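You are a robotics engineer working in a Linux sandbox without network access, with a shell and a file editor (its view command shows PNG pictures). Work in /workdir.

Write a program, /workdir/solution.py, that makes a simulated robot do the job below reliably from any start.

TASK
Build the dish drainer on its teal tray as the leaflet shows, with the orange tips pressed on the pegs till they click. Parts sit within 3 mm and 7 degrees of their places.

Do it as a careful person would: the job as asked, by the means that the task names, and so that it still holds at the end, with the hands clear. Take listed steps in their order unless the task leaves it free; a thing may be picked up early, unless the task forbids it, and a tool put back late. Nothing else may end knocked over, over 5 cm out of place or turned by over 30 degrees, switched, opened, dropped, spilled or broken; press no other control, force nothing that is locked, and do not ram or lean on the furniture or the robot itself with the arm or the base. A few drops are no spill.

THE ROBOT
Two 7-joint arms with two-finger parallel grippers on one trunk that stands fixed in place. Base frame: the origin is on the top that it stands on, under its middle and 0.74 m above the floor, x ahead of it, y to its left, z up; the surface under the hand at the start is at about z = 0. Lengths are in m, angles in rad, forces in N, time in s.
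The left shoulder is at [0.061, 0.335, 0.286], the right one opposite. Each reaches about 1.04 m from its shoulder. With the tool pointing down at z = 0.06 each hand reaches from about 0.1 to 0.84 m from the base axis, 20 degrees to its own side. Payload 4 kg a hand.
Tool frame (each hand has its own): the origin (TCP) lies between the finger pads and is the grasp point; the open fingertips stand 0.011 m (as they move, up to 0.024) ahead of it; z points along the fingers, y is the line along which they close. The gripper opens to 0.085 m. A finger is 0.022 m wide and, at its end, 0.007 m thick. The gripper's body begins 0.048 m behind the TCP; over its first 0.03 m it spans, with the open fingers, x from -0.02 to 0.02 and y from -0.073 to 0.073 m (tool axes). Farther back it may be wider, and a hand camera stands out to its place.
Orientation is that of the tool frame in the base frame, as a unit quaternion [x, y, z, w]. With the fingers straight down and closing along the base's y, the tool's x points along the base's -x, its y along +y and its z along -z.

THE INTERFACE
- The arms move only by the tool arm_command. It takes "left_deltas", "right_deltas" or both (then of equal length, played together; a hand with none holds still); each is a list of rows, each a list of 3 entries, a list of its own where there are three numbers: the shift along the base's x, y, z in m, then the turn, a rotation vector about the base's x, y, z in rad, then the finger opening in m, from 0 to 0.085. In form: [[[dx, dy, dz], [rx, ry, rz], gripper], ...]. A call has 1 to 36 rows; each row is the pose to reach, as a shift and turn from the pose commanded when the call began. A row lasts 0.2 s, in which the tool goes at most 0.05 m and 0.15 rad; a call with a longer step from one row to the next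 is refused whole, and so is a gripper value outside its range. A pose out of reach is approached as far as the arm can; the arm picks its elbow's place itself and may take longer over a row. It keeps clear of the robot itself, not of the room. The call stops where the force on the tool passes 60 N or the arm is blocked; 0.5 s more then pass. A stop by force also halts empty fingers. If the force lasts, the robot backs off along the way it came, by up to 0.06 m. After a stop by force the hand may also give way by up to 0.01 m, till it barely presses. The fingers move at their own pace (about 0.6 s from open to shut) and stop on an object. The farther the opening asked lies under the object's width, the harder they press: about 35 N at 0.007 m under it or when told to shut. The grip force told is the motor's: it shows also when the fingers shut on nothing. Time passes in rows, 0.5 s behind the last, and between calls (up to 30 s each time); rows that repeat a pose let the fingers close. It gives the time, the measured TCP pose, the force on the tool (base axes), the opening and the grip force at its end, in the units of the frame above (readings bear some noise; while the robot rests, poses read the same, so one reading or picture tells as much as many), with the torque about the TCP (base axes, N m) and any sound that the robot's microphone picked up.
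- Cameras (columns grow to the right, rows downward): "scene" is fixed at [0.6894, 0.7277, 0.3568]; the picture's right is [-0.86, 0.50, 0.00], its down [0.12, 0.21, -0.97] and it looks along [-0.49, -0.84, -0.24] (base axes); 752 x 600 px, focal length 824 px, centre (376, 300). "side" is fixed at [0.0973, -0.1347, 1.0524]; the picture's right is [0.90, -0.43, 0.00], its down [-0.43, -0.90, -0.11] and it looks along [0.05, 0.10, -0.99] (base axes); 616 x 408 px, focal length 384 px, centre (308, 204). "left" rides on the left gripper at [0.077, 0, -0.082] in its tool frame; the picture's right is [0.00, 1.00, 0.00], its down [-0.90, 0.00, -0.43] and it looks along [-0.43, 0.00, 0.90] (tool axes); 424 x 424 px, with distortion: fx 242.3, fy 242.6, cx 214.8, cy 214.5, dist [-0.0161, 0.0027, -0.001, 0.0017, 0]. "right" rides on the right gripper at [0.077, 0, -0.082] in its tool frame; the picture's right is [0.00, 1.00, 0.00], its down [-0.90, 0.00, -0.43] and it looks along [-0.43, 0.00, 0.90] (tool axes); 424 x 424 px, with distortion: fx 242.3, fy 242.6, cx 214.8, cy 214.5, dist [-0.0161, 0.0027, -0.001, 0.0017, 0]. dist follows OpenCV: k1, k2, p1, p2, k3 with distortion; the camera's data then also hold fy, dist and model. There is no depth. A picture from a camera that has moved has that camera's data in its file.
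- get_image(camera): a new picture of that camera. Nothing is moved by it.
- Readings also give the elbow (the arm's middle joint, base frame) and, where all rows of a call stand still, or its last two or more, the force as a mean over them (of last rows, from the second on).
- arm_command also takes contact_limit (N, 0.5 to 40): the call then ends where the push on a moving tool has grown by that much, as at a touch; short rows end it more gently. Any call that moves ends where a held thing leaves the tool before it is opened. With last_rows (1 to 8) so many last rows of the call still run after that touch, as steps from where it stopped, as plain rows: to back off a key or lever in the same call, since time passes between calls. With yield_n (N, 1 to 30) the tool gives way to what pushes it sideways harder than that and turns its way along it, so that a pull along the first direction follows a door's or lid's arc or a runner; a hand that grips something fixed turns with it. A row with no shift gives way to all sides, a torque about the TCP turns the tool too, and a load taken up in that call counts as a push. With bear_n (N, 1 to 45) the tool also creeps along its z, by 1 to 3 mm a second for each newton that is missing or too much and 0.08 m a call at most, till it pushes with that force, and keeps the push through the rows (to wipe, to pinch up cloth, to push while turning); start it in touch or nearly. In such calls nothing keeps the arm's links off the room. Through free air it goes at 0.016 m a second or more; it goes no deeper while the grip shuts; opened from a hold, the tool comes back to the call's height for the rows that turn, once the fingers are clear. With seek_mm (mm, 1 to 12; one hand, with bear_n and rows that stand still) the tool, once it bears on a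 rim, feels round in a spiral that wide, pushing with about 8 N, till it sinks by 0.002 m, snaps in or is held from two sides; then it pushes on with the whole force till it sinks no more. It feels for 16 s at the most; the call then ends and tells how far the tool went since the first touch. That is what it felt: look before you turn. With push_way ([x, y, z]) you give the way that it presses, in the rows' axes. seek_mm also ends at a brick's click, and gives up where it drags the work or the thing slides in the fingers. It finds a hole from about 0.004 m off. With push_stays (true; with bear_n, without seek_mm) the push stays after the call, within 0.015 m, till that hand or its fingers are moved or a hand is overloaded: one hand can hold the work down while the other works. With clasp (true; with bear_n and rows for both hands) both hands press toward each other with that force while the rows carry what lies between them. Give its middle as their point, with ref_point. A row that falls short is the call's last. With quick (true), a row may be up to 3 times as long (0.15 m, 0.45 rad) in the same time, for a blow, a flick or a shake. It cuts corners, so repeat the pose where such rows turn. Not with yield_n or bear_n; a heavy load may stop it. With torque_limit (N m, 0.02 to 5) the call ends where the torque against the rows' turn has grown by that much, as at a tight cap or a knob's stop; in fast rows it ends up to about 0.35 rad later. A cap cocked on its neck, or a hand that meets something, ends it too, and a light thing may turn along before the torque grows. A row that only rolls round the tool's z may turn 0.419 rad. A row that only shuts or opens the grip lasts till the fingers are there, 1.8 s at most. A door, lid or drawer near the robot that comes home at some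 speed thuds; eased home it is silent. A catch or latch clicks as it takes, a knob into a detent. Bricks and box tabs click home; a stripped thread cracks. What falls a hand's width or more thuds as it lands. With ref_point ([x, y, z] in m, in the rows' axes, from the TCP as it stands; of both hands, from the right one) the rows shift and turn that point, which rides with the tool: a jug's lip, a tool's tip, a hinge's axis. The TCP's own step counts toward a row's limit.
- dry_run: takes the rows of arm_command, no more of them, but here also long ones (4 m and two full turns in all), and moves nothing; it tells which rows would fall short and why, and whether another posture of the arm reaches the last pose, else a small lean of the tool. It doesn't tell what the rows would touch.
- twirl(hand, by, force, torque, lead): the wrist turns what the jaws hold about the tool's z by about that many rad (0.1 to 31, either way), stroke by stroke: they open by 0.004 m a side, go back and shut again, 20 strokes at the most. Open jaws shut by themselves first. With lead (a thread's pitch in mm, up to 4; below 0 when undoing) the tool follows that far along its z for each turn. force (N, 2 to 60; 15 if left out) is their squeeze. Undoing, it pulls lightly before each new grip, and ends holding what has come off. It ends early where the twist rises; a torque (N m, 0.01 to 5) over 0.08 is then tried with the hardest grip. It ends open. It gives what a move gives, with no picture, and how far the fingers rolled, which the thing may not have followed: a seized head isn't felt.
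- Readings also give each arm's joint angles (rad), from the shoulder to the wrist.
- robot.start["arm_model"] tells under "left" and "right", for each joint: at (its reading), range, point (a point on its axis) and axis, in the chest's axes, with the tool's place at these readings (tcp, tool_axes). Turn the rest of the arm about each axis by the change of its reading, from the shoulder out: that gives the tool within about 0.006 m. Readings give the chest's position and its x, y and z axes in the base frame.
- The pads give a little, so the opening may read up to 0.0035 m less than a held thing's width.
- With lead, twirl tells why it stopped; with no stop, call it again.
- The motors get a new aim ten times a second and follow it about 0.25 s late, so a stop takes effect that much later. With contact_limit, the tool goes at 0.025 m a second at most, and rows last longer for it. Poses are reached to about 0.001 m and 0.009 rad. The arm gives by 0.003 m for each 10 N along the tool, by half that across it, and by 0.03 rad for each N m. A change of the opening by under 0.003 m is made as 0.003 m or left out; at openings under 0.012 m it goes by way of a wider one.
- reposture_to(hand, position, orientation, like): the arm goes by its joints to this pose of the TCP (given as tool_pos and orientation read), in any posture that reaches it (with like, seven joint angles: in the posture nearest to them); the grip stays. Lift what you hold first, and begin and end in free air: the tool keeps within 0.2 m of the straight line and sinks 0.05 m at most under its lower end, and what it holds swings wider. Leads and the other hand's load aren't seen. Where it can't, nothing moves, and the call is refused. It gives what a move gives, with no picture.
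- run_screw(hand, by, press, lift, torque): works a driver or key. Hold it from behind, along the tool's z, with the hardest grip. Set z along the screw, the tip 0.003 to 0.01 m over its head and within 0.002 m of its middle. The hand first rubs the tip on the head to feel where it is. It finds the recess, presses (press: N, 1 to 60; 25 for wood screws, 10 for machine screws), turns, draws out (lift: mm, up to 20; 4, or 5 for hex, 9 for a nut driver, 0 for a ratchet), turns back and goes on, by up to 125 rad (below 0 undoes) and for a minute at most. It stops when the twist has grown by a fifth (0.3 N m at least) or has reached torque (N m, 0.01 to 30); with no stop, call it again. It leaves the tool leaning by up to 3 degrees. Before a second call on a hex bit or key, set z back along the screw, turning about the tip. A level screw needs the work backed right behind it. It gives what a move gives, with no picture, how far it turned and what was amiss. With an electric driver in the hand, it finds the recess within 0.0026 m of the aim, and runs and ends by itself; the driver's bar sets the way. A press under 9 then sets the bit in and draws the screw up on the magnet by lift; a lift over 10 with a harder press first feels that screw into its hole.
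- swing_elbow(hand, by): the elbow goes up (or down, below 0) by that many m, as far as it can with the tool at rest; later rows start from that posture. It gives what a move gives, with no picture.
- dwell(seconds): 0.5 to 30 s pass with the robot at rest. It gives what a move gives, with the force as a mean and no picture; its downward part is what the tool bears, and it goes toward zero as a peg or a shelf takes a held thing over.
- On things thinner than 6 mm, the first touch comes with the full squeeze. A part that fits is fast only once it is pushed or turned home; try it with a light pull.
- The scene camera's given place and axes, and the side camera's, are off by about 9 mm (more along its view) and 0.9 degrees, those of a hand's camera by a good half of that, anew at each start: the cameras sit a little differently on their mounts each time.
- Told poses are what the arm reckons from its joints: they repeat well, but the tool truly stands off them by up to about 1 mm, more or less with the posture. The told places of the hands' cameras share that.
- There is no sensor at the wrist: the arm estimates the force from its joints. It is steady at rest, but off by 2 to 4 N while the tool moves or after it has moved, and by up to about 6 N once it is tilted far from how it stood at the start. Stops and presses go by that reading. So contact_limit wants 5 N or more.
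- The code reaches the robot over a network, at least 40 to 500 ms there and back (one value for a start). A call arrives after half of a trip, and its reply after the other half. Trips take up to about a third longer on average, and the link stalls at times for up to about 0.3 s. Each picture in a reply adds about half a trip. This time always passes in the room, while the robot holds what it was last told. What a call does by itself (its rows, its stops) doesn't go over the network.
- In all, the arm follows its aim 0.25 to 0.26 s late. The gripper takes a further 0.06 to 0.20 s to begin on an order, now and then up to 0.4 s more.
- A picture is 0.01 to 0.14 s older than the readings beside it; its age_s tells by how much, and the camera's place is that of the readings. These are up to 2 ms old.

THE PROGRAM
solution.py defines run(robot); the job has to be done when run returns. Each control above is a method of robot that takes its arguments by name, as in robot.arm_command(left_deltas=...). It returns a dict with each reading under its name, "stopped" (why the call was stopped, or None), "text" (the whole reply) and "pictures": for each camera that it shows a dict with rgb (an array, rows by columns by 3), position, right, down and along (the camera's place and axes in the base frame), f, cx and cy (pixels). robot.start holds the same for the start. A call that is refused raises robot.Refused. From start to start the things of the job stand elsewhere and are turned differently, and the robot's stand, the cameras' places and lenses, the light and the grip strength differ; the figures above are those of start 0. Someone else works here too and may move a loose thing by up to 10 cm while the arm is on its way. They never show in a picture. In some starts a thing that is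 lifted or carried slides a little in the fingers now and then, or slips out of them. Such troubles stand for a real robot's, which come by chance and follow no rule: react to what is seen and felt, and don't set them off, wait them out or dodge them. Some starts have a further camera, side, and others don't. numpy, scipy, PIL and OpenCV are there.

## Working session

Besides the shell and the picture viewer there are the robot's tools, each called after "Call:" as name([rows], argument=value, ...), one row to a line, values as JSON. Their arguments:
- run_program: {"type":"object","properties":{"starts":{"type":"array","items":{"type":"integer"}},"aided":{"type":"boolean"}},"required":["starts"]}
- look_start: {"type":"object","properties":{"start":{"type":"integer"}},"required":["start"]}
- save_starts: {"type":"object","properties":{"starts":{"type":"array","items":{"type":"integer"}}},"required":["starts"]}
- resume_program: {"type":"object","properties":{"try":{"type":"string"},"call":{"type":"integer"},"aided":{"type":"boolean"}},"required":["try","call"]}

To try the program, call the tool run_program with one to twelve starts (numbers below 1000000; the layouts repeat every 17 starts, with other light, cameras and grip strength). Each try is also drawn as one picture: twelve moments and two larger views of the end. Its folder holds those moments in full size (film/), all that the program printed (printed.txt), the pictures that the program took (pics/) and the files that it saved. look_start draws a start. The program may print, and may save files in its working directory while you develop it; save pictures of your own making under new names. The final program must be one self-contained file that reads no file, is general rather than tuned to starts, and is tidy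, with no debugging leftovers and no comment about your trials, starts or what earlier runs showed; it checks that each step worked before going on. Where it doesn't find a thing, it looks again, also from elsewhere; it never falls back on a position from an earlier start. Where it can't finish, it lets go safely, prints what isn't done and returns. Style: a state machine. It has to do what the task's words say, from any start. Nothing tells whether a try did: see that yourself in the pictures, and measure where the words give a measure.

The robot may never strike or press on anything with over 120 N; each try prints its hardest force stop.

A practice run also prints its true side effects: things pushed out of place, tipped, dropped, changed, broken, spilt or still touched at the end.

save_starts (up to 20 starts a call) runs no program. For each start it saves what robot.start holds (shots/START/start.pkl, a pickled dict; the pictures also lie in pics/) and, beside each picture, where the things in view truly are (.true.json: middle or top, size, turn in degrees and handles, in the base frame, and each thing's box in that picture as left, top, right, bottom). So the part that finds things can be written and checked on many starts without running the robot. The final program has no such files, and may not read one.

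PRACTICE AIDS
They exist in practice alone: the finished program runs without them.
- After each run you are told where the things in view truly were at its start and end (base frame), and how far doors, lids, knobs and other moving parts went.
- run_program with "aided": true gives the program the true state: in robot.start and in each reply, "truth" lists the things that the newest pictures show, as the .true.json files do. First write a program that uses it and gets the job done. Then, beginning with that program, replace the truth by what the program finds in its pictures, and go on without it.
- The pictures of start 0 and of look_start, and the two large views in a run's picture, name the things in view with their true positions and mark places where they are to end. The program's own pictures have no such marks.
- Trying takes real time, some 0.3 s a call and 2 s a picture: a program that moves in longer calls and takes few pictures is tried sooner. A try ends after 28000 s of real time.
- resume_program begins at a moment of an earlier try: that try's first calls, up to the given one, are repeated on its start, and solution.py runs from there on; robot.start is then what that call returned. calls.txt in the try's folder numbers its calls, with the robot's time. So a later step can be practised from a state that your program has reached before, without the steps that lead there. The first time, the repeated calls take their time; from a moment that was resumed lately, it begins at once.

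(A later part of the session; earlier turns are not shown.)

```bash
cd /workdir; cat src/a_geom.py src/b_kit.py
```

```text
import enum
import functools
import heapq
import itertools
import math
from dataclasses import dataclass, field

import cv2
import numpy as np
from scipy.spatial.transform import Rotation

MM = 0.001
DEG = math.pi / 180
HANDS = ("left", "right")


# ---------------------------------------------------------------- poses

def shift(x=0.0, y=0.0, z=0.0):
    """4x4 translations; the arguments broadcast."""
    xyz = np.stack(np.broadcast_arrays(x, y, z), -1)
    pose = np.tile(np.eye(4), xyz.shape[:-1] + (1, 1))
    pose[..., :3, 3] = xyz
    return pose


def turn(axis, angle):
    """4x4 rotations about the axis "x", "y" or "z"."""
    i, j = {"x": (1, 2), "y": (2, 0), "z": (0, 1)}[axis]
    pose = np.tile(np.eye(4), np.shape(angle) + (1, 1))
    pose[..., i, i] = pose[..., j, j] = np.cos(angle)
    pose[..., j, i] = np.sin(angle)
    pose[..., i, j] = -np.sin(angle)
    return pose


def frame(position, rotation):
    pose = np.eye(4)
    pose[:3, :3], pose[:3, 3] = rotation, position
    return pose


def inverse(pose):
    return np.linalg.inv(pose)


def moved(pose, points):
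    """Points (n, 3) taken through one pose or a stack of poses."""
    return points @ np.swapaxes(pose[..., :3, :3], -1, -2) + pose[..., None, :3, 3]


def nudged(pose, step):
    """Poses shifted by step[:3] and turned about their own origin by step[3:], in base axes."""
    step = np.asarray(step, float)
    result = np.tile(pose, step.shape[:-1] + (1, 1))
    result[..., :3, :3] = Rotation.from_rotvec(step[..., 3:]).as_matrix() @ pose[:3, :3]
    result[..., :3, 3] += step[..., :3]
    return result


def difference(to, start):
    """The step for which nudged(start, step) is `to`."""
    spin = Rotation.from_matrix(to[:3, :3] @ start[:3, :3].T).as_rotvec()
    return np.r_[to[:3, 3] - start[:3, 3], spin]


def gap(a, b):
    """Distance and angle between two poses."""
    step = difference(a, b)
    return np.linalg.norm(step[:3]), np.linalg.norm(step[3:])


def levelled(pose):
    """The nearest pose that stands upright on the table."""
    return shift(*pose[:2, 3]) @ turn("z", math.atan2(pose[1, 0], pose[0, 0]))


def unit(vectors):
    return vectors / np.maximum(np.linalg.norm(vectors, axis=-1, keepdims=True), 1e-12)


def grid(*axes):
    """All combinations of the values on the axes, one array for each axis."""
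    return [a.ravel() for a in np.meshgrid(*axes, indexing="ij")]


TOOL_DOWN = turn("y", math.pi)



# ---------------------------------------------------------------- shapes

TEAL, PALE, GREY, PAPER, ORANGE, YELLOW, WOOD, DARK = range(8)


class Solids:
    """Boxes and cylinders (round about their z), each with a pose and half sizes."""

    def __init__(self, poses=(), halves=(), rounds=()):
        self.poses = np.reshape(poses, (-1, 4, 4))
        self.halves = np.reshape(halves, (-1, 3))
        self.rounds = np.array(rounds, bool)

    def __add__(self, other):
        return Solids(np.r_[self.poses, other.poses], np.r_[self.halves, other.halves],
                      np.r_[self.rounds, other.rounds])

    def at(self, pose):
        return Solids(pose @ self.poses, self.halves, self.rounds)

    def grown(self, by):
        return Solids(self.poses, self.halves + by, self.rounds)

    def near(self, point, within):
        keep = self.distances(point[None])[:, 0] < within
        return Solids(self.poses[keep], self.halves[keep], self.rounds[keep])

    def local(self, points):
        return (points - self.poses[:, None, :3, 3]) @ self.poses[:, :3, :3]

    def distances(self, points):
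        """Signed distance from each solid (rows) to each point (columns)."""
        local = np.abs(self.local(points))
        local[self.rounds, :, 0] = np.hypot(local[self.rounds, :, 0], local[self.rounds, :, 1])
        beyond = local - self.halves[:, None]
        beyond[self.rounds, :, 1] = -1
        return np.linalg.norm(np.maximum(beyond, 0), axis=-1) + np.minimum(beyond.max(-1), 0)

    def distance(self, points):
        return self.distances(points).min(0, initial=1.0)

    def hide(self, eye, points):
        """Which of the points lie behind or inside a solid, seen from the eye."""
        start = self.local(eye[None])
        way = self.local(points) - start + 1e-12
        middle, spread = -start / way, self.halves[:, None] / np.abs(way)
        flat = (way[..., :2] ** 2).sum(-1)
        closest = -(way[..., :2] * start[..., :2]).sum(-1) / flat
        chord = closest ** 2 + (self.halves[:, :1] ** 2 - (start[..., :2] ** 2).sum(-1)) / flat
        middle[self.rounds, :, :2] = closest[self.rounds, :, None]
        spread[self.rounds, :, :2] = np.sqrt(np.maximum(chord[self.rounds, :, None], 0))
        enter, leave = (middle - spread).max(-1), (middle + spread).min(-1)
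        return (np.maximum(enter, 0) < np.minimum(leave, 1)).any(0)

    def skin(self, spacing):
        """Points along the long edges and round the rims, for clearance tests."""
        points = []
        for pose, half, is_round in zip(self.poses, self.halves, self.rounds):
            heights = np.linspace(-1, 1, 2 + int(2 * half[2] / max(spacing, half[:2].min())))
            angle, z = grid(np.arange(8) * math.pi / 4, heights)
            across = np.c_[np.cos(angle), np.sin(angle)]
            points.append(moved(pose, np.c_[across if is_round else np.round(across), z] * half))
        return np.concatenate(points)


class Shape:
    """A rigid thing: solids that hide and collide, and edge samples that show in a picture.

    It is described in mm. An edge sample holds a point, the edge's direction, the way into the
    material (none for the side of a tube), the radius that the edge is rounded with, the colour on
    its inner side and whether it also shows where it is not part of the outline.
    """

    def __init__(self, name, colour, spacing=3.0):
        self.name, self.colour, self.spacing = name, colour, spacing
        self.solids, self.edges = Solids(), np.zeros((0, 12))

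    def solid(self, pose, half, is_round=False):
        scaled = frame(pose[:3, 3] * MM, pose[:3, :3])
        self.solids += Solids(scaled, np.multiply(half, MM), [is_round])

    def samples(self, points, along, inward=(0, 0, 0), radius=0.0, colour=None, inner=False):
        rows = np.zeros((len(points), 12))
        rows[:, :3], rows[:, 3:6], rows[:, 6:9] = points * MM, unit(along), unit(np.array(inward, float))
        rows[:, 9:] = radius * MM, self.colour if colour is None else colour, inner
        self.edges = np.r_[self.edges, rows]

    def line(self, start, end, inward=(0, 0, 0), **look):
        way = np.subtract(end, start)
        count = max(1, round(np.linalg.norm(way) / self.spacing))
        self.samples(start + np.outer((np.arange(count) + 0.5) / count, way), way, inward, **look)

    def ring(self, pose, radius, rise, **look):
        """A circle round the pose's z; its material lies above it (rise 1) or below it (rise -1)."""
        angle = np.linspace(0, 2 * math.pi, 24, endpoint=False)
        out = np.c_[np.cos(angle), np.sin(angle), 0 * angle]
        axes = pose[:3, :3].T
        self.samples(moved(pose, out * radius), np.cross([0, 0, 1], out) @ axes, ([0, 0, rise] - out) @ axes, **look)

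    def rod(self, start, end, radius, ends=(), colour=None, outline=True, inner=False):
        """A cylinder; `ends` holds -1 where its first rim shows and 1 where its last one does."""
        way = np.subtract(end, start)
        half = np.linalg.norm(way) / 2
        pose = frame(np.add(start, end) / 2, Rotation.align_vectors([way], [[0, 0, 1]])[0].as_matrix())
        self.solid(pose, (radius, radius, half), True)
        if outline:
            self.line(start, end, radius=radius, colour=colour)
            self.line(end, start, radius=radius, colour=colour)
        for side in ends:
            self.ring(pose @ shift(z=side * half), radius, -side, colour=colour, inner=inner and side > 0)

    def block(self, low, high):
        self.solid(shift(*np.add(low, high) / 2), np.subtract(high, low) / 2)

    def outline(self, low, high, rounding=0.0, top=False):
        """The twelve edges of a box; with `top` the upper four also count inside the outline."""
        middle, half = np.add(low, high) / 2, np.subtract(high, low) / 2 - rounding
        for axis in range(3):
            for corner in zip(*grid([-1, 1], [-1, 1])):
                out, way = np.insert(corner, axis, 0), np.eye(3)[axis]
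                start, end = middle + half * (out - way), middle + half * (out + way)
                self.line(start, end, -out, radius=rounding, inner=top and out[2] > 0)

    def carrying(self, riders, with_edges):
        """This shape joined with others, given as (shape, pose) pairs."""
        whole = Shape(self.name, self.colour)
        whole.solids, whole.edges = self.solids, self.edges
        for shape, pose in riders:
            whole.solids += shape.solids.at(pose)
            if with_edges:
                rows = shape.edges.copy()
                rows[:, :9] = (rows[:, :9].reshape(-1, 3) @ pose[:3, :3].T).reshape(-1, 9)
                rows[:, :3] += pose[:3, 3]
                whole.edges = np.r_[whole.edges, rows]
        return whole


# ---------------------------------------------------------------- the kit (mm)

HOOP_SOCKETS = (-108.5, -76.5, -44.5, -12.5)
PEG_SOCKETS = ((36, 42), (96, -42), (36, -42))
RECESS = (96.5, 25.5)


def tray_shape():
    tray = Shape("tray", TEAL, 4.0)
    tray.block((-135, -72, 0), (135, 72, 18))
    tray.outline((-135, -72, 0), (135, 72, 18))
    x, y = RECESS
    tray.block((x - 30.5, y - 37.5, 17), (x + 30.5, y + 37.5, 26))
    sockets = [(x, y, 30, 8, 4.3) for x in HOOP_SOCKETS for y in (-40, 40)]
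    for x, y, top, outer, bore in sockets + [(x, y, 34, 10.5, 6.3) for x, y in PEG_SOCKETS]:
        tray.rod((x, y, 12), (x, y, top - 1.6), outer, outline=False)
        tray.ring(shift(x, y, top - 1.6), bore, 0, colour=DARK, inner=True)
    return tray


def hoop_shape():
    hoop = Shape("hoop", PALE)
    hoop.rod((0, -19, 84.5), (0, 19, 84.5), 6.5, ends=(-1, 1), colour=GREY)
    for side in (-1, 1):
        bend = [(0, side * (25 + 15 * math.cos(a)), 69.5 + 15 * math.sin(a)) for a in np.arange(5) * math.pi / 8]
        hoop.rod((0, side * 40, 0), bend[0], 4, ends=(-1,))
        for start, end in zip(bend, bend[1:] + [(0, side * 20, 84.5)]):
            hoop.rod(start, end, 4)
        hoop.ring(shift(0, side * 20, 84.5) @ turn("x", -side * math.pi / 2), 4, 1, inner=True)
    return hoop


def cup_shape():
    cup = Shape("cup", PALE, 4.0)
    cup.outline((-27, -34, 0), (27, 34, 78), top=True)
    cup.block((-27, -34, 0), (27, 34, 4))
    for side in (-1, 1):
        cup.block((side * 25.5 - 1.5, -34, 0), (side * 25.5 + 1.5, 34, 78))
        cup.block((-27, side * 32.5 - 1.5, 0), (27, side * 32.5 + 1.5, 78))
        cup.line((side * 24, -31, 78), (side * 24, 31, 78), (side, 0, -1), inner=True)
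        cup.line((-24, side * 31, 78), (24, side * 31, 78), (0, side, -1), inner=True)
    return cup


def divider_shape():
    divider = Shape("divider", YELLOW)
    divider.block((-23.3, -1.7, 0), (23.3, 1.7, 76))
    divider.outline((-23.3, -1.7, 0), (23.3, 1.7, 76))
    divider.block((-13.2, -5.2, 76), (13.2, 5.2, 93.2))
    divider.outline((-14, -6, 76), (14, 6, 94), rounding=2.5)
    return divider


def peg_shape():
    peg = Shape("peg", WOOD)
    peg.rod((0, 0, 0), (0, 0, 94.5), 6, ends=(-1, 1), inner=True)
    peg.rod((0, 0, 94.5), (0, 0, 104), 4, ends=(1,), inner=True)
    return peg


def tip_shape():
    tip = Shape("tip", ORANGE, 2.0)
    tip.rod((0, 0, 0), (0, 0, 13.5), 9.5, ends=(-1, 1))
    tip.rod((0, 0, 13.5), (0, 0, 17), 6, ends=(1,), outline=False, inner=True)
    return tip


def stand_shape(name, half_x, half_y, height):
    stand = Shape(name, WOOD, 5.0)
    stand.block((-half_x, -half_y, 0), (half_x, half_y, height))
    stand.outline((-half_x, -half_y, 0), (half_x, half_y, height), top=True)
    return stand


def leaflet_shape():
    """A page that leans back on a prop, with its foot along x."""
    leaflet = Shape("leaflet", PAPER, 10.0)
    page = shift(0, -96, 6.5) @ turn("x", 60 * DEG)
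    leaflet.solid(page @ shift(0, 148, -8), (211, 152, 8))
    leaflet.block((-211, -20, 0), (211, 96, 100))
    corners = moved(page, np.array([(-211, 0, 0), (211, 0, 0), (211, 300, 0), (-211, 300, 0)], float))
    for start, end in zip(corners, np.roll(corners, -1, 0)):
        leaflet.line(start, end, corners.mean(0) - (start + end) / 2, inner=True)
    return leaflet


TRAY, HOOP, CUP, DIVIDER, PEG, TIP, LEAFLET = (
    make() for make in (tray_shape, hoop_shape, cup_shape, divider_shape, peg_shape, tip_shape, leaflet_shape))
WALL = Shape("wall", PALE)
WALL.block((0, -1000, 0), (200, 1000, 1000))
HOOP_STAND = stand_shape("hoop stand", 75, 52, 26)
PEG_STAND = stand_shape("peg stand", 32, 90, 28)
STOCK = {
    HOOP_STAND: [(HOOP, shift(x * MM, 0, 8 * MM)) for x in (-60, -20, 20, 60)],
    PEG_STAND: [(DIVIDER, shift(0, 66 * MM, 8 * MM))] + [(PEG, shift(0, y * MM, 8 * MM)) for y in (20, -24, -68)],
}
```

```bash
cd /workdir; cat src/c_arm.py src/d_vision.py
```

```text
# ---------------------------------------------------------------- the arms

SHOULDER = {"left": np.array([0.06, 0.33, 0.286]), "right": np.array([0.06, -0.33, 0.286])}
UPPER_ARM, FOREARM, WRIST_TO_TOOL = 0.4208, 0.3143, 0.3095
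# Postures keep the elbow on top: azimuth, shoulder, elbow, forearm roll, wrist bend, wrist roll.
POSTURE_LOW = np.array([-2.6, -0.7, 0.45, -1.4, 0.35, -2.7])
POSTURE_HIGH = np.array([2.6, 1.6, 2.47, 1.4, 1.9, 2.7])
CAMERA_ON_TOOL = shift(0.077, 0, -0.082) @ turn("y", -25.4 * DEG) @ turn("z", 90 * DEG)


def posture_for(hand, tool):
    """Inverse kinematics for one tool pose or a stack of them."""
    wrist = tool[..., :3, 3] - WRIST_TO_TOOL * tool[..., :3, 2] - SHOULDER[hand]
    span = np.linalg.norm(wrist, axis=-1)
    cosine = (span ** 2 - UPPER_ARM ** 2 - FOREARM ** 2) / (2 * UPPER_ARM * FOREARM)
    elbow = np.arccos(np.clip(cosine, -1, 1))
    azimuth = np.arctan2(wrist[..., 1], wrist[..., 0])
    shoulder = np.arccos(wrist[..., 2] / span) - np.arctan2(
        FOREARM * np.sin(elbow), UPPER_ARM + FOREARM * np.cos(elbow))
    m = turn("y", -shoulder - elbow) @ turn("z", -azimuth) @ tool @ turn("z", math.pi)
    return np.stack([azimuth, shoulder, elbow, np.arctan2(m[..., 1, 2], m[..., 0, 2]),
                     np.arccos(np.clip(m[..., 2, 2], -1, 1)), np.arctan2(m[..., 2, 1], -m[..., 2, 0])], -1)


def tool_for(hand, posture):
    """Forward kinematics for one posture or a stack of them."""
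    azimuth, shoulder, elbow, roll, bend, wrist = np.moveaxis(posture, -1, 0)
    return (shift(*SHOULDER[hand]) @ turn("z", azimuth) @ turn("y", shoulder) @ shift(z=UPPER_ARM)
            @ turn("y", elbow) @ shift(z=FOREARM) @ turn("z", roll) @ turn("y", bend)
            @ turn("z", wrist + math.pi) @ shift(z=WRIST_TO_TOOL))


def joint_room(hand, tool):
    """How far (rad) the tightest joint stays from its limit; below 0 is out of reach."""
    posture = posture_for(hand, tool)
    return np.minimum(posture - POSTURE_LOW, POSTURE_HIGH - posture).min(-1)


def joint_angles(hand, posture):
    """The seven joint readings that belong to a posture."""
    side = 1 if hand == "left" else -1
    azimuth, shoulder, elbow, roll, bend, wrist = posture
    return [-side * azimuth, shoulder, 0.0, elbow, side * roll, bend, side * wrist]


def straight(start, end, stride=0.04, swing=0.13):
    """Row poses along the straight line from start to end."""
    distance, angle = gap(end, start)
    count = max(1, math.ceil(max(distance / stride, angle / swing)))
    return list(nudged(start, np.outer(np.arange(1, count + 1) / count, difference(end, start))))


def sweep(hand, start, end):
    """Row poses from start to end that change the posture evenly, and so stay in reach."""
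    first, last = posture_for(hand, start), posture_for(hand, end)
    share = np.linspace(0, 1, 41)
    fine = tool_for(hand, first + np.outer(share, last - first))
    lengths = np.linalg.norm(np.diff(fine[:, :3, 3], axis=0), axis=1)
    angles = Rotation.from_matrix(fine[1:, :3, :3] @ np.swapaxes(fine[:-1, :3, :3], 1, 2)).magnitude()
    rows = np.r_[0, np.cumsum(np.maximum(lengths / 0.04, angles / 0.135) + 1e-9)]
    share = np.interp(np.linspace(0, rows[-1], math.ceil(rows[-1]) + 1)[1:], rows, share)
    return list(tool_for(hand, first + np.outer(share, last - first)))



def fingertip(width):
    """How far the fingertips stand ahead of the tool's origin at an opening."""
    return math.sqrt(0.057 ** 2 - (width / 2 - 0.0054) ** 2) - 0.0323


@functools.lru_cache(maxsize=None)
def hand_solids(opening_mm):
    """Fingers, palm, camera and wrist in the tool's frame."""
    hand = Shape("hand", DARK)
    face, end = opening_mm / 2, fingertip(opening_mm * MM) / MM
    curl = 0.8 * (1 - opening_mm / 85)
    inner, outer = (face + 7.7, end - 44.5), (face + 25.7, end - 51)
    knuckle = (30.6 + 31.7 * math.cos(curl - 0.12), -83.5 + 31.7 * math.sin(curl - 0.12))
    links = [((face + 3.7, end - 3.7), (face + 3.7, end - 38), 11, 3.7),
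             ((face + 9, end - 23), (face + 10, end - 45), 11, 4),
             (inner, outer, 13.5, 6.5), ((13.2, -77.5), inner, 19.5, 6.5),
             (knuckle, outer, 13.5, 6), ((30.6, -83.5), knuckle, 13.5, 7)]
    for side in (-1, 1):
        for (y0, z0), (y1, z1), wide, thick in links:
            pose = shift(0, side * (y0 + y1) / 2, (z0 + z1) / 2) @ turn("x", math.atan2(side * (y0 - y1), z1 - z0))
            hand.solid(pose, (wide, thick, math.hypot(y1 - y0, z1 - z0) / 2 + thick))
    hand.block((-30, -38, -90), (30, 38, -64))
    hand.rod((0, 0, -90), (0, 0, -355), 46)
    hand.block((-75, -25, -130), (-30, 25, -80))
    hand.block((40, -45, -185), (75, 45, -145))
    return hand.solids


CAMERA_SOLIDS = Solids(CAMERA_ON_TOOL @ shift(z=-0.012), (0.017, 0.017, 0.017), [False])


# ---------------------------------------------------------------- pictures

POLARITY = {TEAL: unit(np.array([-1.0, 0.7, 0.3])), DARK: unit(np.array([-1.0, -1.0, -1.0]))}
PIXEL_ERROR = 1.0
WORKSPACE = ((-0.1, 0.76), (-0.72, 0.72))


def ramp(value, zero, one):
    return np.clip((value - zero) / (one - zero), 0, 1)


def pick(image, pixels):
    """The image's values at subpixel places."""
    flat = pixels.reshape(-1, pixels.shape[-2], 2).astype(np.float32)
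    values = cv2.remap(image, flat, None, cv2.INTER_LINEAR, borderMode=cv2.BORDER_REPLICATE)
    return values.reshape(pixels.shape[:-1] + image.shape[2:])


def colour_maps(image):
    """For each pixel, how well it suits each colour of the kit, judged against the table's wood."""
    logs = np.log(image + 6)
    tone = np.dstack([logs[..., 0] - logs[..., 1], logs[..., 2] - logs[..., 1], logs.mean(-1)])
    wooden = (tone[..., 0] > 0.05) & (tone[..., 1] < -0.12) & (tone[..., 1] > -0.9) & (tone[..., 2] > 3.8)
    table = np.median(tone[wooden], 0) if wooden.sum() > 500 else np.array([0.25, -0.35, 4.8])
    red, blue, light = np.moveaxis(tone - table, -1, 0)
    maps = {
        TEAL: ramp(red, -0.25, -0.5),
        PALE: ramp(red, -0.6, -0.45) * ramp(red, 0.2, 0.08) * ramp(blue, -0.7, -0.4) * ramp(light, -1.2, -0.7),
        GREY: ramp(red, -0.6, -0.45) * ramp(red, 0.05, -0.08) * ramp(blue, -0.1, 0.08) * ramp(light, 0.3, 0),
        PAPER: ramp(red, -0.6, -0.45) * ramp(red, 0.03, -0.06) * ramp(light, -0.5, -0.2),
        ORANGE: ramp(red, 0.15, 0.35),
        YELLOW: ramp(blue, -0.3, -0.6) * ramp(red, 0.4, 0.25),
        WOOD: ramp(np.abs(red), 0.35, 0.2) * ramp(np.abs(blue), 0.55, 0.35) * ramp(light, -1.8, -1.3),
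        DARK: ramp(light, -0.3, -0.8),
    }
    return np.array([maps[colour] for colour in sorted(maps)], np.float32), math.exp(table[2])


@dataclass
class Mount:
    """How a hand's camera differs from what the robot tells: shift, turn and focal length."""
    error: np.ndarray = field(default_factory=lambda: np.zeros(7))


class View:
    """One undistorted picture with its camera and the hand that shows in it."""

    def __init__(self, picture, mount, width):
        axes = Rotation.from_matrix(np.c_[picture["right"], picture["down"], picture["along"]]).as_matrix()
        self.told, self.mount = frame(picture["position"], axes), mount
        self.focal = np.array([picture["f"], picture.get("fy", picture["f"])])
        self.centre = np.array([picture["cx"], picture["cy"]]) - 0.5
        self.tool = self.told @ inverse(CAMERA_ON_TOOL)
        self.hand = hand_solids(round(max(width, 0) / MM)).at(self.tool)
        rgb = np.asarray(picture["rgb"], np.float32)
        self.size = np.array(rgb.shape[1::-1])
        lens = frame([0, 0, 0], np.r_[np.c_[np.diag(self.focal), self.centre], [[0, 0, 1]]])[:3, :3]
        places = cv2.initUndistortRectifyMap(lens, np.array(picture.get("dist", np.zeros(5)), float), None, lens,
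                                             rgb.shape[1::-1], cv2.CV_32FC1)
        rgb = np.maximum(cv2.remap(rgb, *places, cv2.INTER_CUBIC, borderMode=cv2.BORDER_REPLICATE), 0)
        soft = cv2.GaussianBlur(rgb, (0, 0), 0.8)
        self.colours, brightness = colour_maps(soft)
        self.sharp, self.soft = cv2.GaussianBlur(rgb, (0, 0), 0.5) / brightness, soft / brightness

    def camera(self, error=None):
        error = self.mount.error if error is None else error
        return self.told @ nudged(np.eye(4), error[:6])

    def project(self, pose, points, error=None):
        """Pixels of points of a thing at a pose, or at each of a stack of poses."""
        error = self.mount.error if error is None else error
        seen = moved(inverse(self.camera(error)) @ pose, points)
        return seen[..., :2] / np.maximum(seen[..., 2:], 0.01) * self.focal * (1 + error[6]) + self.centre

    def inside(self, pixels, border=4):
        return ((pixels > border) & (pixels < self.size - 1 - border)).all(-1)

    def on_level(self, pixels, height):
        """Where the rays of these pixels meet a level plane."""
        camera = self.camera()
        flat = (pixels - self.centre) / (self.focal * (1 + self.mount.error[6]))
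        rays = np.c_[flat, np.ones(len(flat))] @ camera[:3, :3].T
        return camera[:3, 3] + rays * (height - camera[2, 3]) / np.minimum(rays[:, 2:], -1e-3)

    def suits(self, colours, pixels):
        """How well the picture suits the colour of each sample (last axis) at these pixels."""
        stacked = np.clip(pixels, 0, self.size - 1) + np.c_[0 * colours, colours * self.size[1]]
        return pick(self.colours.reshape(-1, self.size[0]), stacked)


# ---------------------------------------------------------------- finding shapes in pictures

@dataclass
class Trace:
    """The edge samples of a shape that show in a view, with their outward normals in the picture."""
    view: View
    points: np.ndarray
    normals: np.ndarray
    colours: np.ndarray
    weights: np.ndarray


def trace(view, shape, pose, others, thinning=1):
    rows = shape.edges[::thinning]
    eye = (inverse(pose) @ view.camera())[:3, 3]
    sight = unit(rows[:, :3] - eye)
    across = np.cross(rows[:, 3:6], sight)
    foreshortening = np.linalg.norm(across, axis=1)
    across, inward = unit(across), rows[:, 6:9]
    lean = (across * inward).sum(1)
    out = np.where(lean[:, None] > 0, -across, across)
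    points = rows[:, :3] + rows[:, 9:10] * out
    in_outline = np.abs(lean) >= 0.7 * np.linalg.norm(inward, axis=1)
    pixels = view.project(pose, points)
    keep = (in_outline | (rows[:, 11] > 0)) & (foreshortening > 0.08) & view.inside(pixels)
    keep[keep] = ~shape.solids.grown(-0.4 * MM).hide(eye, points[keep])
    in_hand = view.hand.distance(moved(pose, rows[::8, :3])).min() < 8 * MM
    blockers = view.hand.grown(-MM if in_hand else MM) + others
    keep[keep] = ~blockers.hide(view.camera()[:3, 3], moved(pose, points[keep]))
    points, pixels = points[keep], pixels[keep]
    along = view.project(pose, points + MM * rows[keep, 3:6]) - pixels
    normals = unit(along[:, ::-1] * [1, -1])
    normals *= np.sign((normals * (view.project(pose, points + MM * out[keep]) - pixels)).sum(1))[:, None]
    weights = np.minimum(np.linalg.norm(along, axis=1), 1) * np.where(in_outline[keep] | (rows[keep, 10] == DARK), 1, 0.6)
    return Trace(view, points, normals, rows[keep, 10].astype(int), weights)


def strength(step, colours):
    """The size of a colour step from outside to inside, with its sign where that is known."""
    size = np.sqrt((step ** 2).sum(-1))
    for colour, way in POLARITY.items():
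        size = np.where(colours == colour, np.maximum(step @ way, 0), size)
    return size


def support(traces, poses, slack):
    """For each pose, the share of the edges that have their contrast within `slack` pixels."""
    total, weight = np.zeros(len(poses)), 10.0
    for t in traces:
        if len(t.points):
            pixels = t.view.project(poses, t.points)
            inner, outer = pixels - slack * t.normals, pixels + slack * t.normals
            step = strength(pick(t.view.soft, inner) - pick(t.view.soft, outer), t.colours) ** 2
            suits = t.view.suits(t.colours, inner) * t.view.inside(pixels, 0)
            total += (step / (step + 0.22 ** 2) * (0.15 + 0.85 * suits)) @ t.weights
            weight += t.weights.sum()
    return total / weight


def measure(t, pose, reach):
    """Where each edge truly lies along its normal, and how clear it is (0 to 1)."""
    pixels = t.view.project(pose, t.points)
    offsets = np.arange(-reach - 1, reach + 1.01, 0.5)
    places = pixels + offsets[:, None, None] * t.normals
    sideways = t.normals[:, ::-1] * [1, -1] * np.where(t.colours == DARK, 0.3, 0.9)[:, None]
    profile = sum(pick(t.view.sharp, places + k * sideways) for k in (-1, 0, 1)) / 3
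    step = strength(profile[:-2] - profile[2:], t.colours)
    before, peak, after = step[:-2], step[1:-1], step[2:]
    suits = 0.15 + 0.85 * t.view.suits(t.colours, places[2:-2] - 1.5 * t.normals)
    merit = peak * suits * ((peak >= before) & (peak >= after))
    best = np.argmax(merit * np.exp(-(offsets[2:-2, None] / reach) ** 2), 0), np.arange(len(pixels))
    bend = np.maximum(2 * peak[best] - before[best] - after[best], 1e-6)
    offset = offsets[2:-2][best[0]] + np.clip(0.25 * (after[best] - before[best]) / bend, -0.25, 0.25)
    clear = peak[best] ** 2 / (peak[best] ** 2 + 0.07 ** 2) * suits[best] * (merit[best] > 0)
    return pixels + offset[:, None] * t.normals, clear


def solve(misses, start, spread, weights, tolerance):
    """Robust least squares for parameters whose prior is 0 +- spread."""
    values = start.copy()
    for _ in range(4):
        miss = misses(values)
        slope = np.stack([misses(values + 0.01 * spread * way) - miss for way in np.eye(len(values))], 1) / 0.01
        trust = weights / (1 + (miss / tolerance) ** 2) / PIXEL_ERROR ** 2
        information = slope.T @ (trust[:, None] * slope) + np.eye(len(values))
        values = values - spread * np.linalg.solve(information, slope.T @ (trust * miss) + values / spread)
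    return values


@dataclass
class Fit:
    pose: np.ndarray
    quality: float  # the share of the edges in view that lie where they should
    shown: float  # how much edge is in view


def spread_of(shift_mm, turn_deg):
    return np.r_[np.multiply(shift_mm, MM * np.ones(3)), np.multiply(turn_deg, DEG * np.ones(3))]


def fit(shape, pose, views, others, spread, pivot=None):
    """The pose near `pose` that suits the views; `spread` is its doubt about the `pivot` frame."""
    pivot = pose if pivot is None else pivot
    from_pivot = inverse(pivot) @ pose
    others = others.near(pose[:3, 3], 0.35)
    random = np.random.default_rng(0)

    def posed(step):
        return pivot @ nudged(np.eye(4), step) @ from_pivot

    def roughed(step, rounds):
        for scale, slack in rounds:
            steps = step + np.r_[np.zeros((1, 6)), random.normal(size=(400, 6))] * scale * spread
            traces = [trace(view, shape, posed(step), others, 2) for view in views]
            step = steps[np.argmax(support(traces, posed(steps), slack) - 0.004 * ((steps / spread) ** 2).sum(1))]
        return step

    def refined(step):
        for reach in (3, 2, 2):
            traces = [t for t in (trace(view, shape, posed(step), others) for view in views) if len(t.points)]
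            if not traces:
                return 0.0, Fit(pose, 0.0, 0.0)
            found = [measure(t, posed(step), reach) for t in traces]
            clear = np.concatenate([c * t.weights for t, (_, c) in zip(traces, found)])

            def misses(values):
                at = posed(values)
                return np.concatenate([((t.view.project(at, t.points) - places) * t.normals).sum(1)
                                       for t, (places, _) in zip(traces, found)])

            step = solve(misses, step, spread, clear, reach / 3)
        shown = sum(t.weights.sum() for t in traces)
        quality = clear @ np.exp(-(misses(step) / 1.2) ** 2) / (shown + 5)
        return quality - 0.004 * ((step / spread) ** 2).sum(), Fit(posed(step), quality, shown)

    schedules = ([], [(0.6, 2.2), (0.25, 1.6)], [(1.2, 3.0), (0.5, 2.2), (0.2, 1.6)], [(1.6, 3.0), (0.6, 2.2), (0.2, 1.6)])
    return max((refined(roughed(np.zeros(6), rounds)) for rounds in schedules), key=lambda pair: pair[0])[1]


def patches(views, others, colour, height, size, count):
    """Places on a level plane where the views agree on a patch of a colour, about `size` across."""
    cell = min(size / 4, 15 * MM)
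    xs, ys = np.arange(*WORKSPACE[0], cell), np.arange(*WORKSPACE[1], cell)
    points = np.c_[(*grid(xs, ys), np.full(len(xs) * len(ys), height))]
    pixels = [view.project(np.eye(4), points).reshape(len(xs), len(ys), 2) for view in views]
    seen = np.array([view.inside(places).ravel() for view, places in zip(views, pixels)])
    values = seen * [pick(view.colours[colour], places).ravel() for view, places in zip(views, pixels)]
    coloured = values.max(0) > 0.5
    for view, shows in zip(views, seen):
        for batch in np.array_split(np.flatnonzero(shows & coloured), 4):
            shows[batch] = ~(view.hand.grown(2 * MM) + others).hide(view.camera()[:3, 3], points[batch])
    level = ((values * seen).sum(0) / (seen.sum(0) + 0.3)).reshape(len(xs), len(ys)) ** 2
    level = cv2.GaussianBlur(level, (0, 0), size / cell / 4) - cv2.GaussianBlur(level, (0, 0), size / cell)
    peaks = np.flatnonzero((level >= cv2.dilate(level, np.ones((5, 5)))) & (level > 0.015))
    return points[peaks[np.argsort(-level.ravel()[peaks])][:count]]


def best_views(views, shape, pose, others, count):
    shown = np.array([trace(view, shape, pose, others, 4).weights.sum() for view in views])
    return [views[i] for i in np.argsort(-shown)[:count] if shown[i] > 0]


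def search(shape, guesses, radius, views, others, spread, count):
    """Up to `count` different fits, best first, of a shape that lies within `radius` of a guessed pose.

    The guesses come as one stack of poses for each place.
    """
    stride = max(3 * MM, radius / 9)
    offsets = np.arange(-radius, radius + MM, stride)
    shifts, thinning, ranked = shift(*grid(offsets, offsets)), 1 + len(shape.edges) // 200, []
    for stack in guesses:
        near = others.near(stack[0, :3, 3], 0.3)
        clear = best_views(views, shape, stack[0], near, 4)
        for guess in stack:
            traces = [trace(view, shape, guess, near, thinning) for view in clear[:3]]
            merit = support(traces, shifts @ guess, 1.3 + stride / (4 * MM))
            ranked.append((merit.max(), shifts[np.argmax(merit)] @ guess, clear))
    tried, fits, middle = [], [], shape.edges[None, :, :3].mean(1)
    for _, pose, clear in sorted(ranked, key=lambda entry: -entry[0]):
        if len(tried) < count and all(gap(pose, other)[0] > 15 * MM or gap(pose, other)[1] > 0.3 for other in tried):
            tried.append(pose)
            fits.append(fit(shape, pose, clear, others, spread, frame(moved(pose, middle)[0], np.eye(3))))
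    return sorted(fits, key=lambda found: -found.quality)


def calibrate(shape, pose, views):
    """Sets the views' common mount from a shape that lies flat on the table; gives the shape's pose."""
    mount, nothing, pose = views[0].mount, Solids(), levelled(pose)
    poses = [fit(shape, pose, [view], nothing, spread_of((9, 9, 7), (1, 1, 2.5))).pose for view in views]
    spread = np.r_[spread_of(5, 0.6), 0.008, 0.03, 0.03, 0.2]
    values = np.r_[mount.error, np.zeros(3)]

    def posed(values):
        return pose @ shift(*values[7:9]) @ turn("z", values[9])

    for tolerance in (10, 2, 0.7, 0.7):
        traces = [trace(view, shape, own, nothing) for view, own in zip(views, poses)]
        found = [measure(t, own, 2) for t, own in zip(traces, poses)]

        def misses(values):
            return np.concatenate([((t.view.project(posed(values), t.points, values[:7]) - places) * t.normals).sum(1)
                                   for t, (places, _) in zip(traces, found)])

        clear = np.concatenate([c * t.weights for t, (_, c) in zip(traces, found)])
        values = solve(misses, values, spread, 0.2 * clear, tolerance)
        if tolerance <= 2:
            mount.error, poses = values[:7], [posed(values)] * len(views)
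    return Fit(posed(values), clear @ np.exp(-(misses(values) / 1.2) ** 2) / sum(t.weights.sum() for t in traces), 1.0)
```

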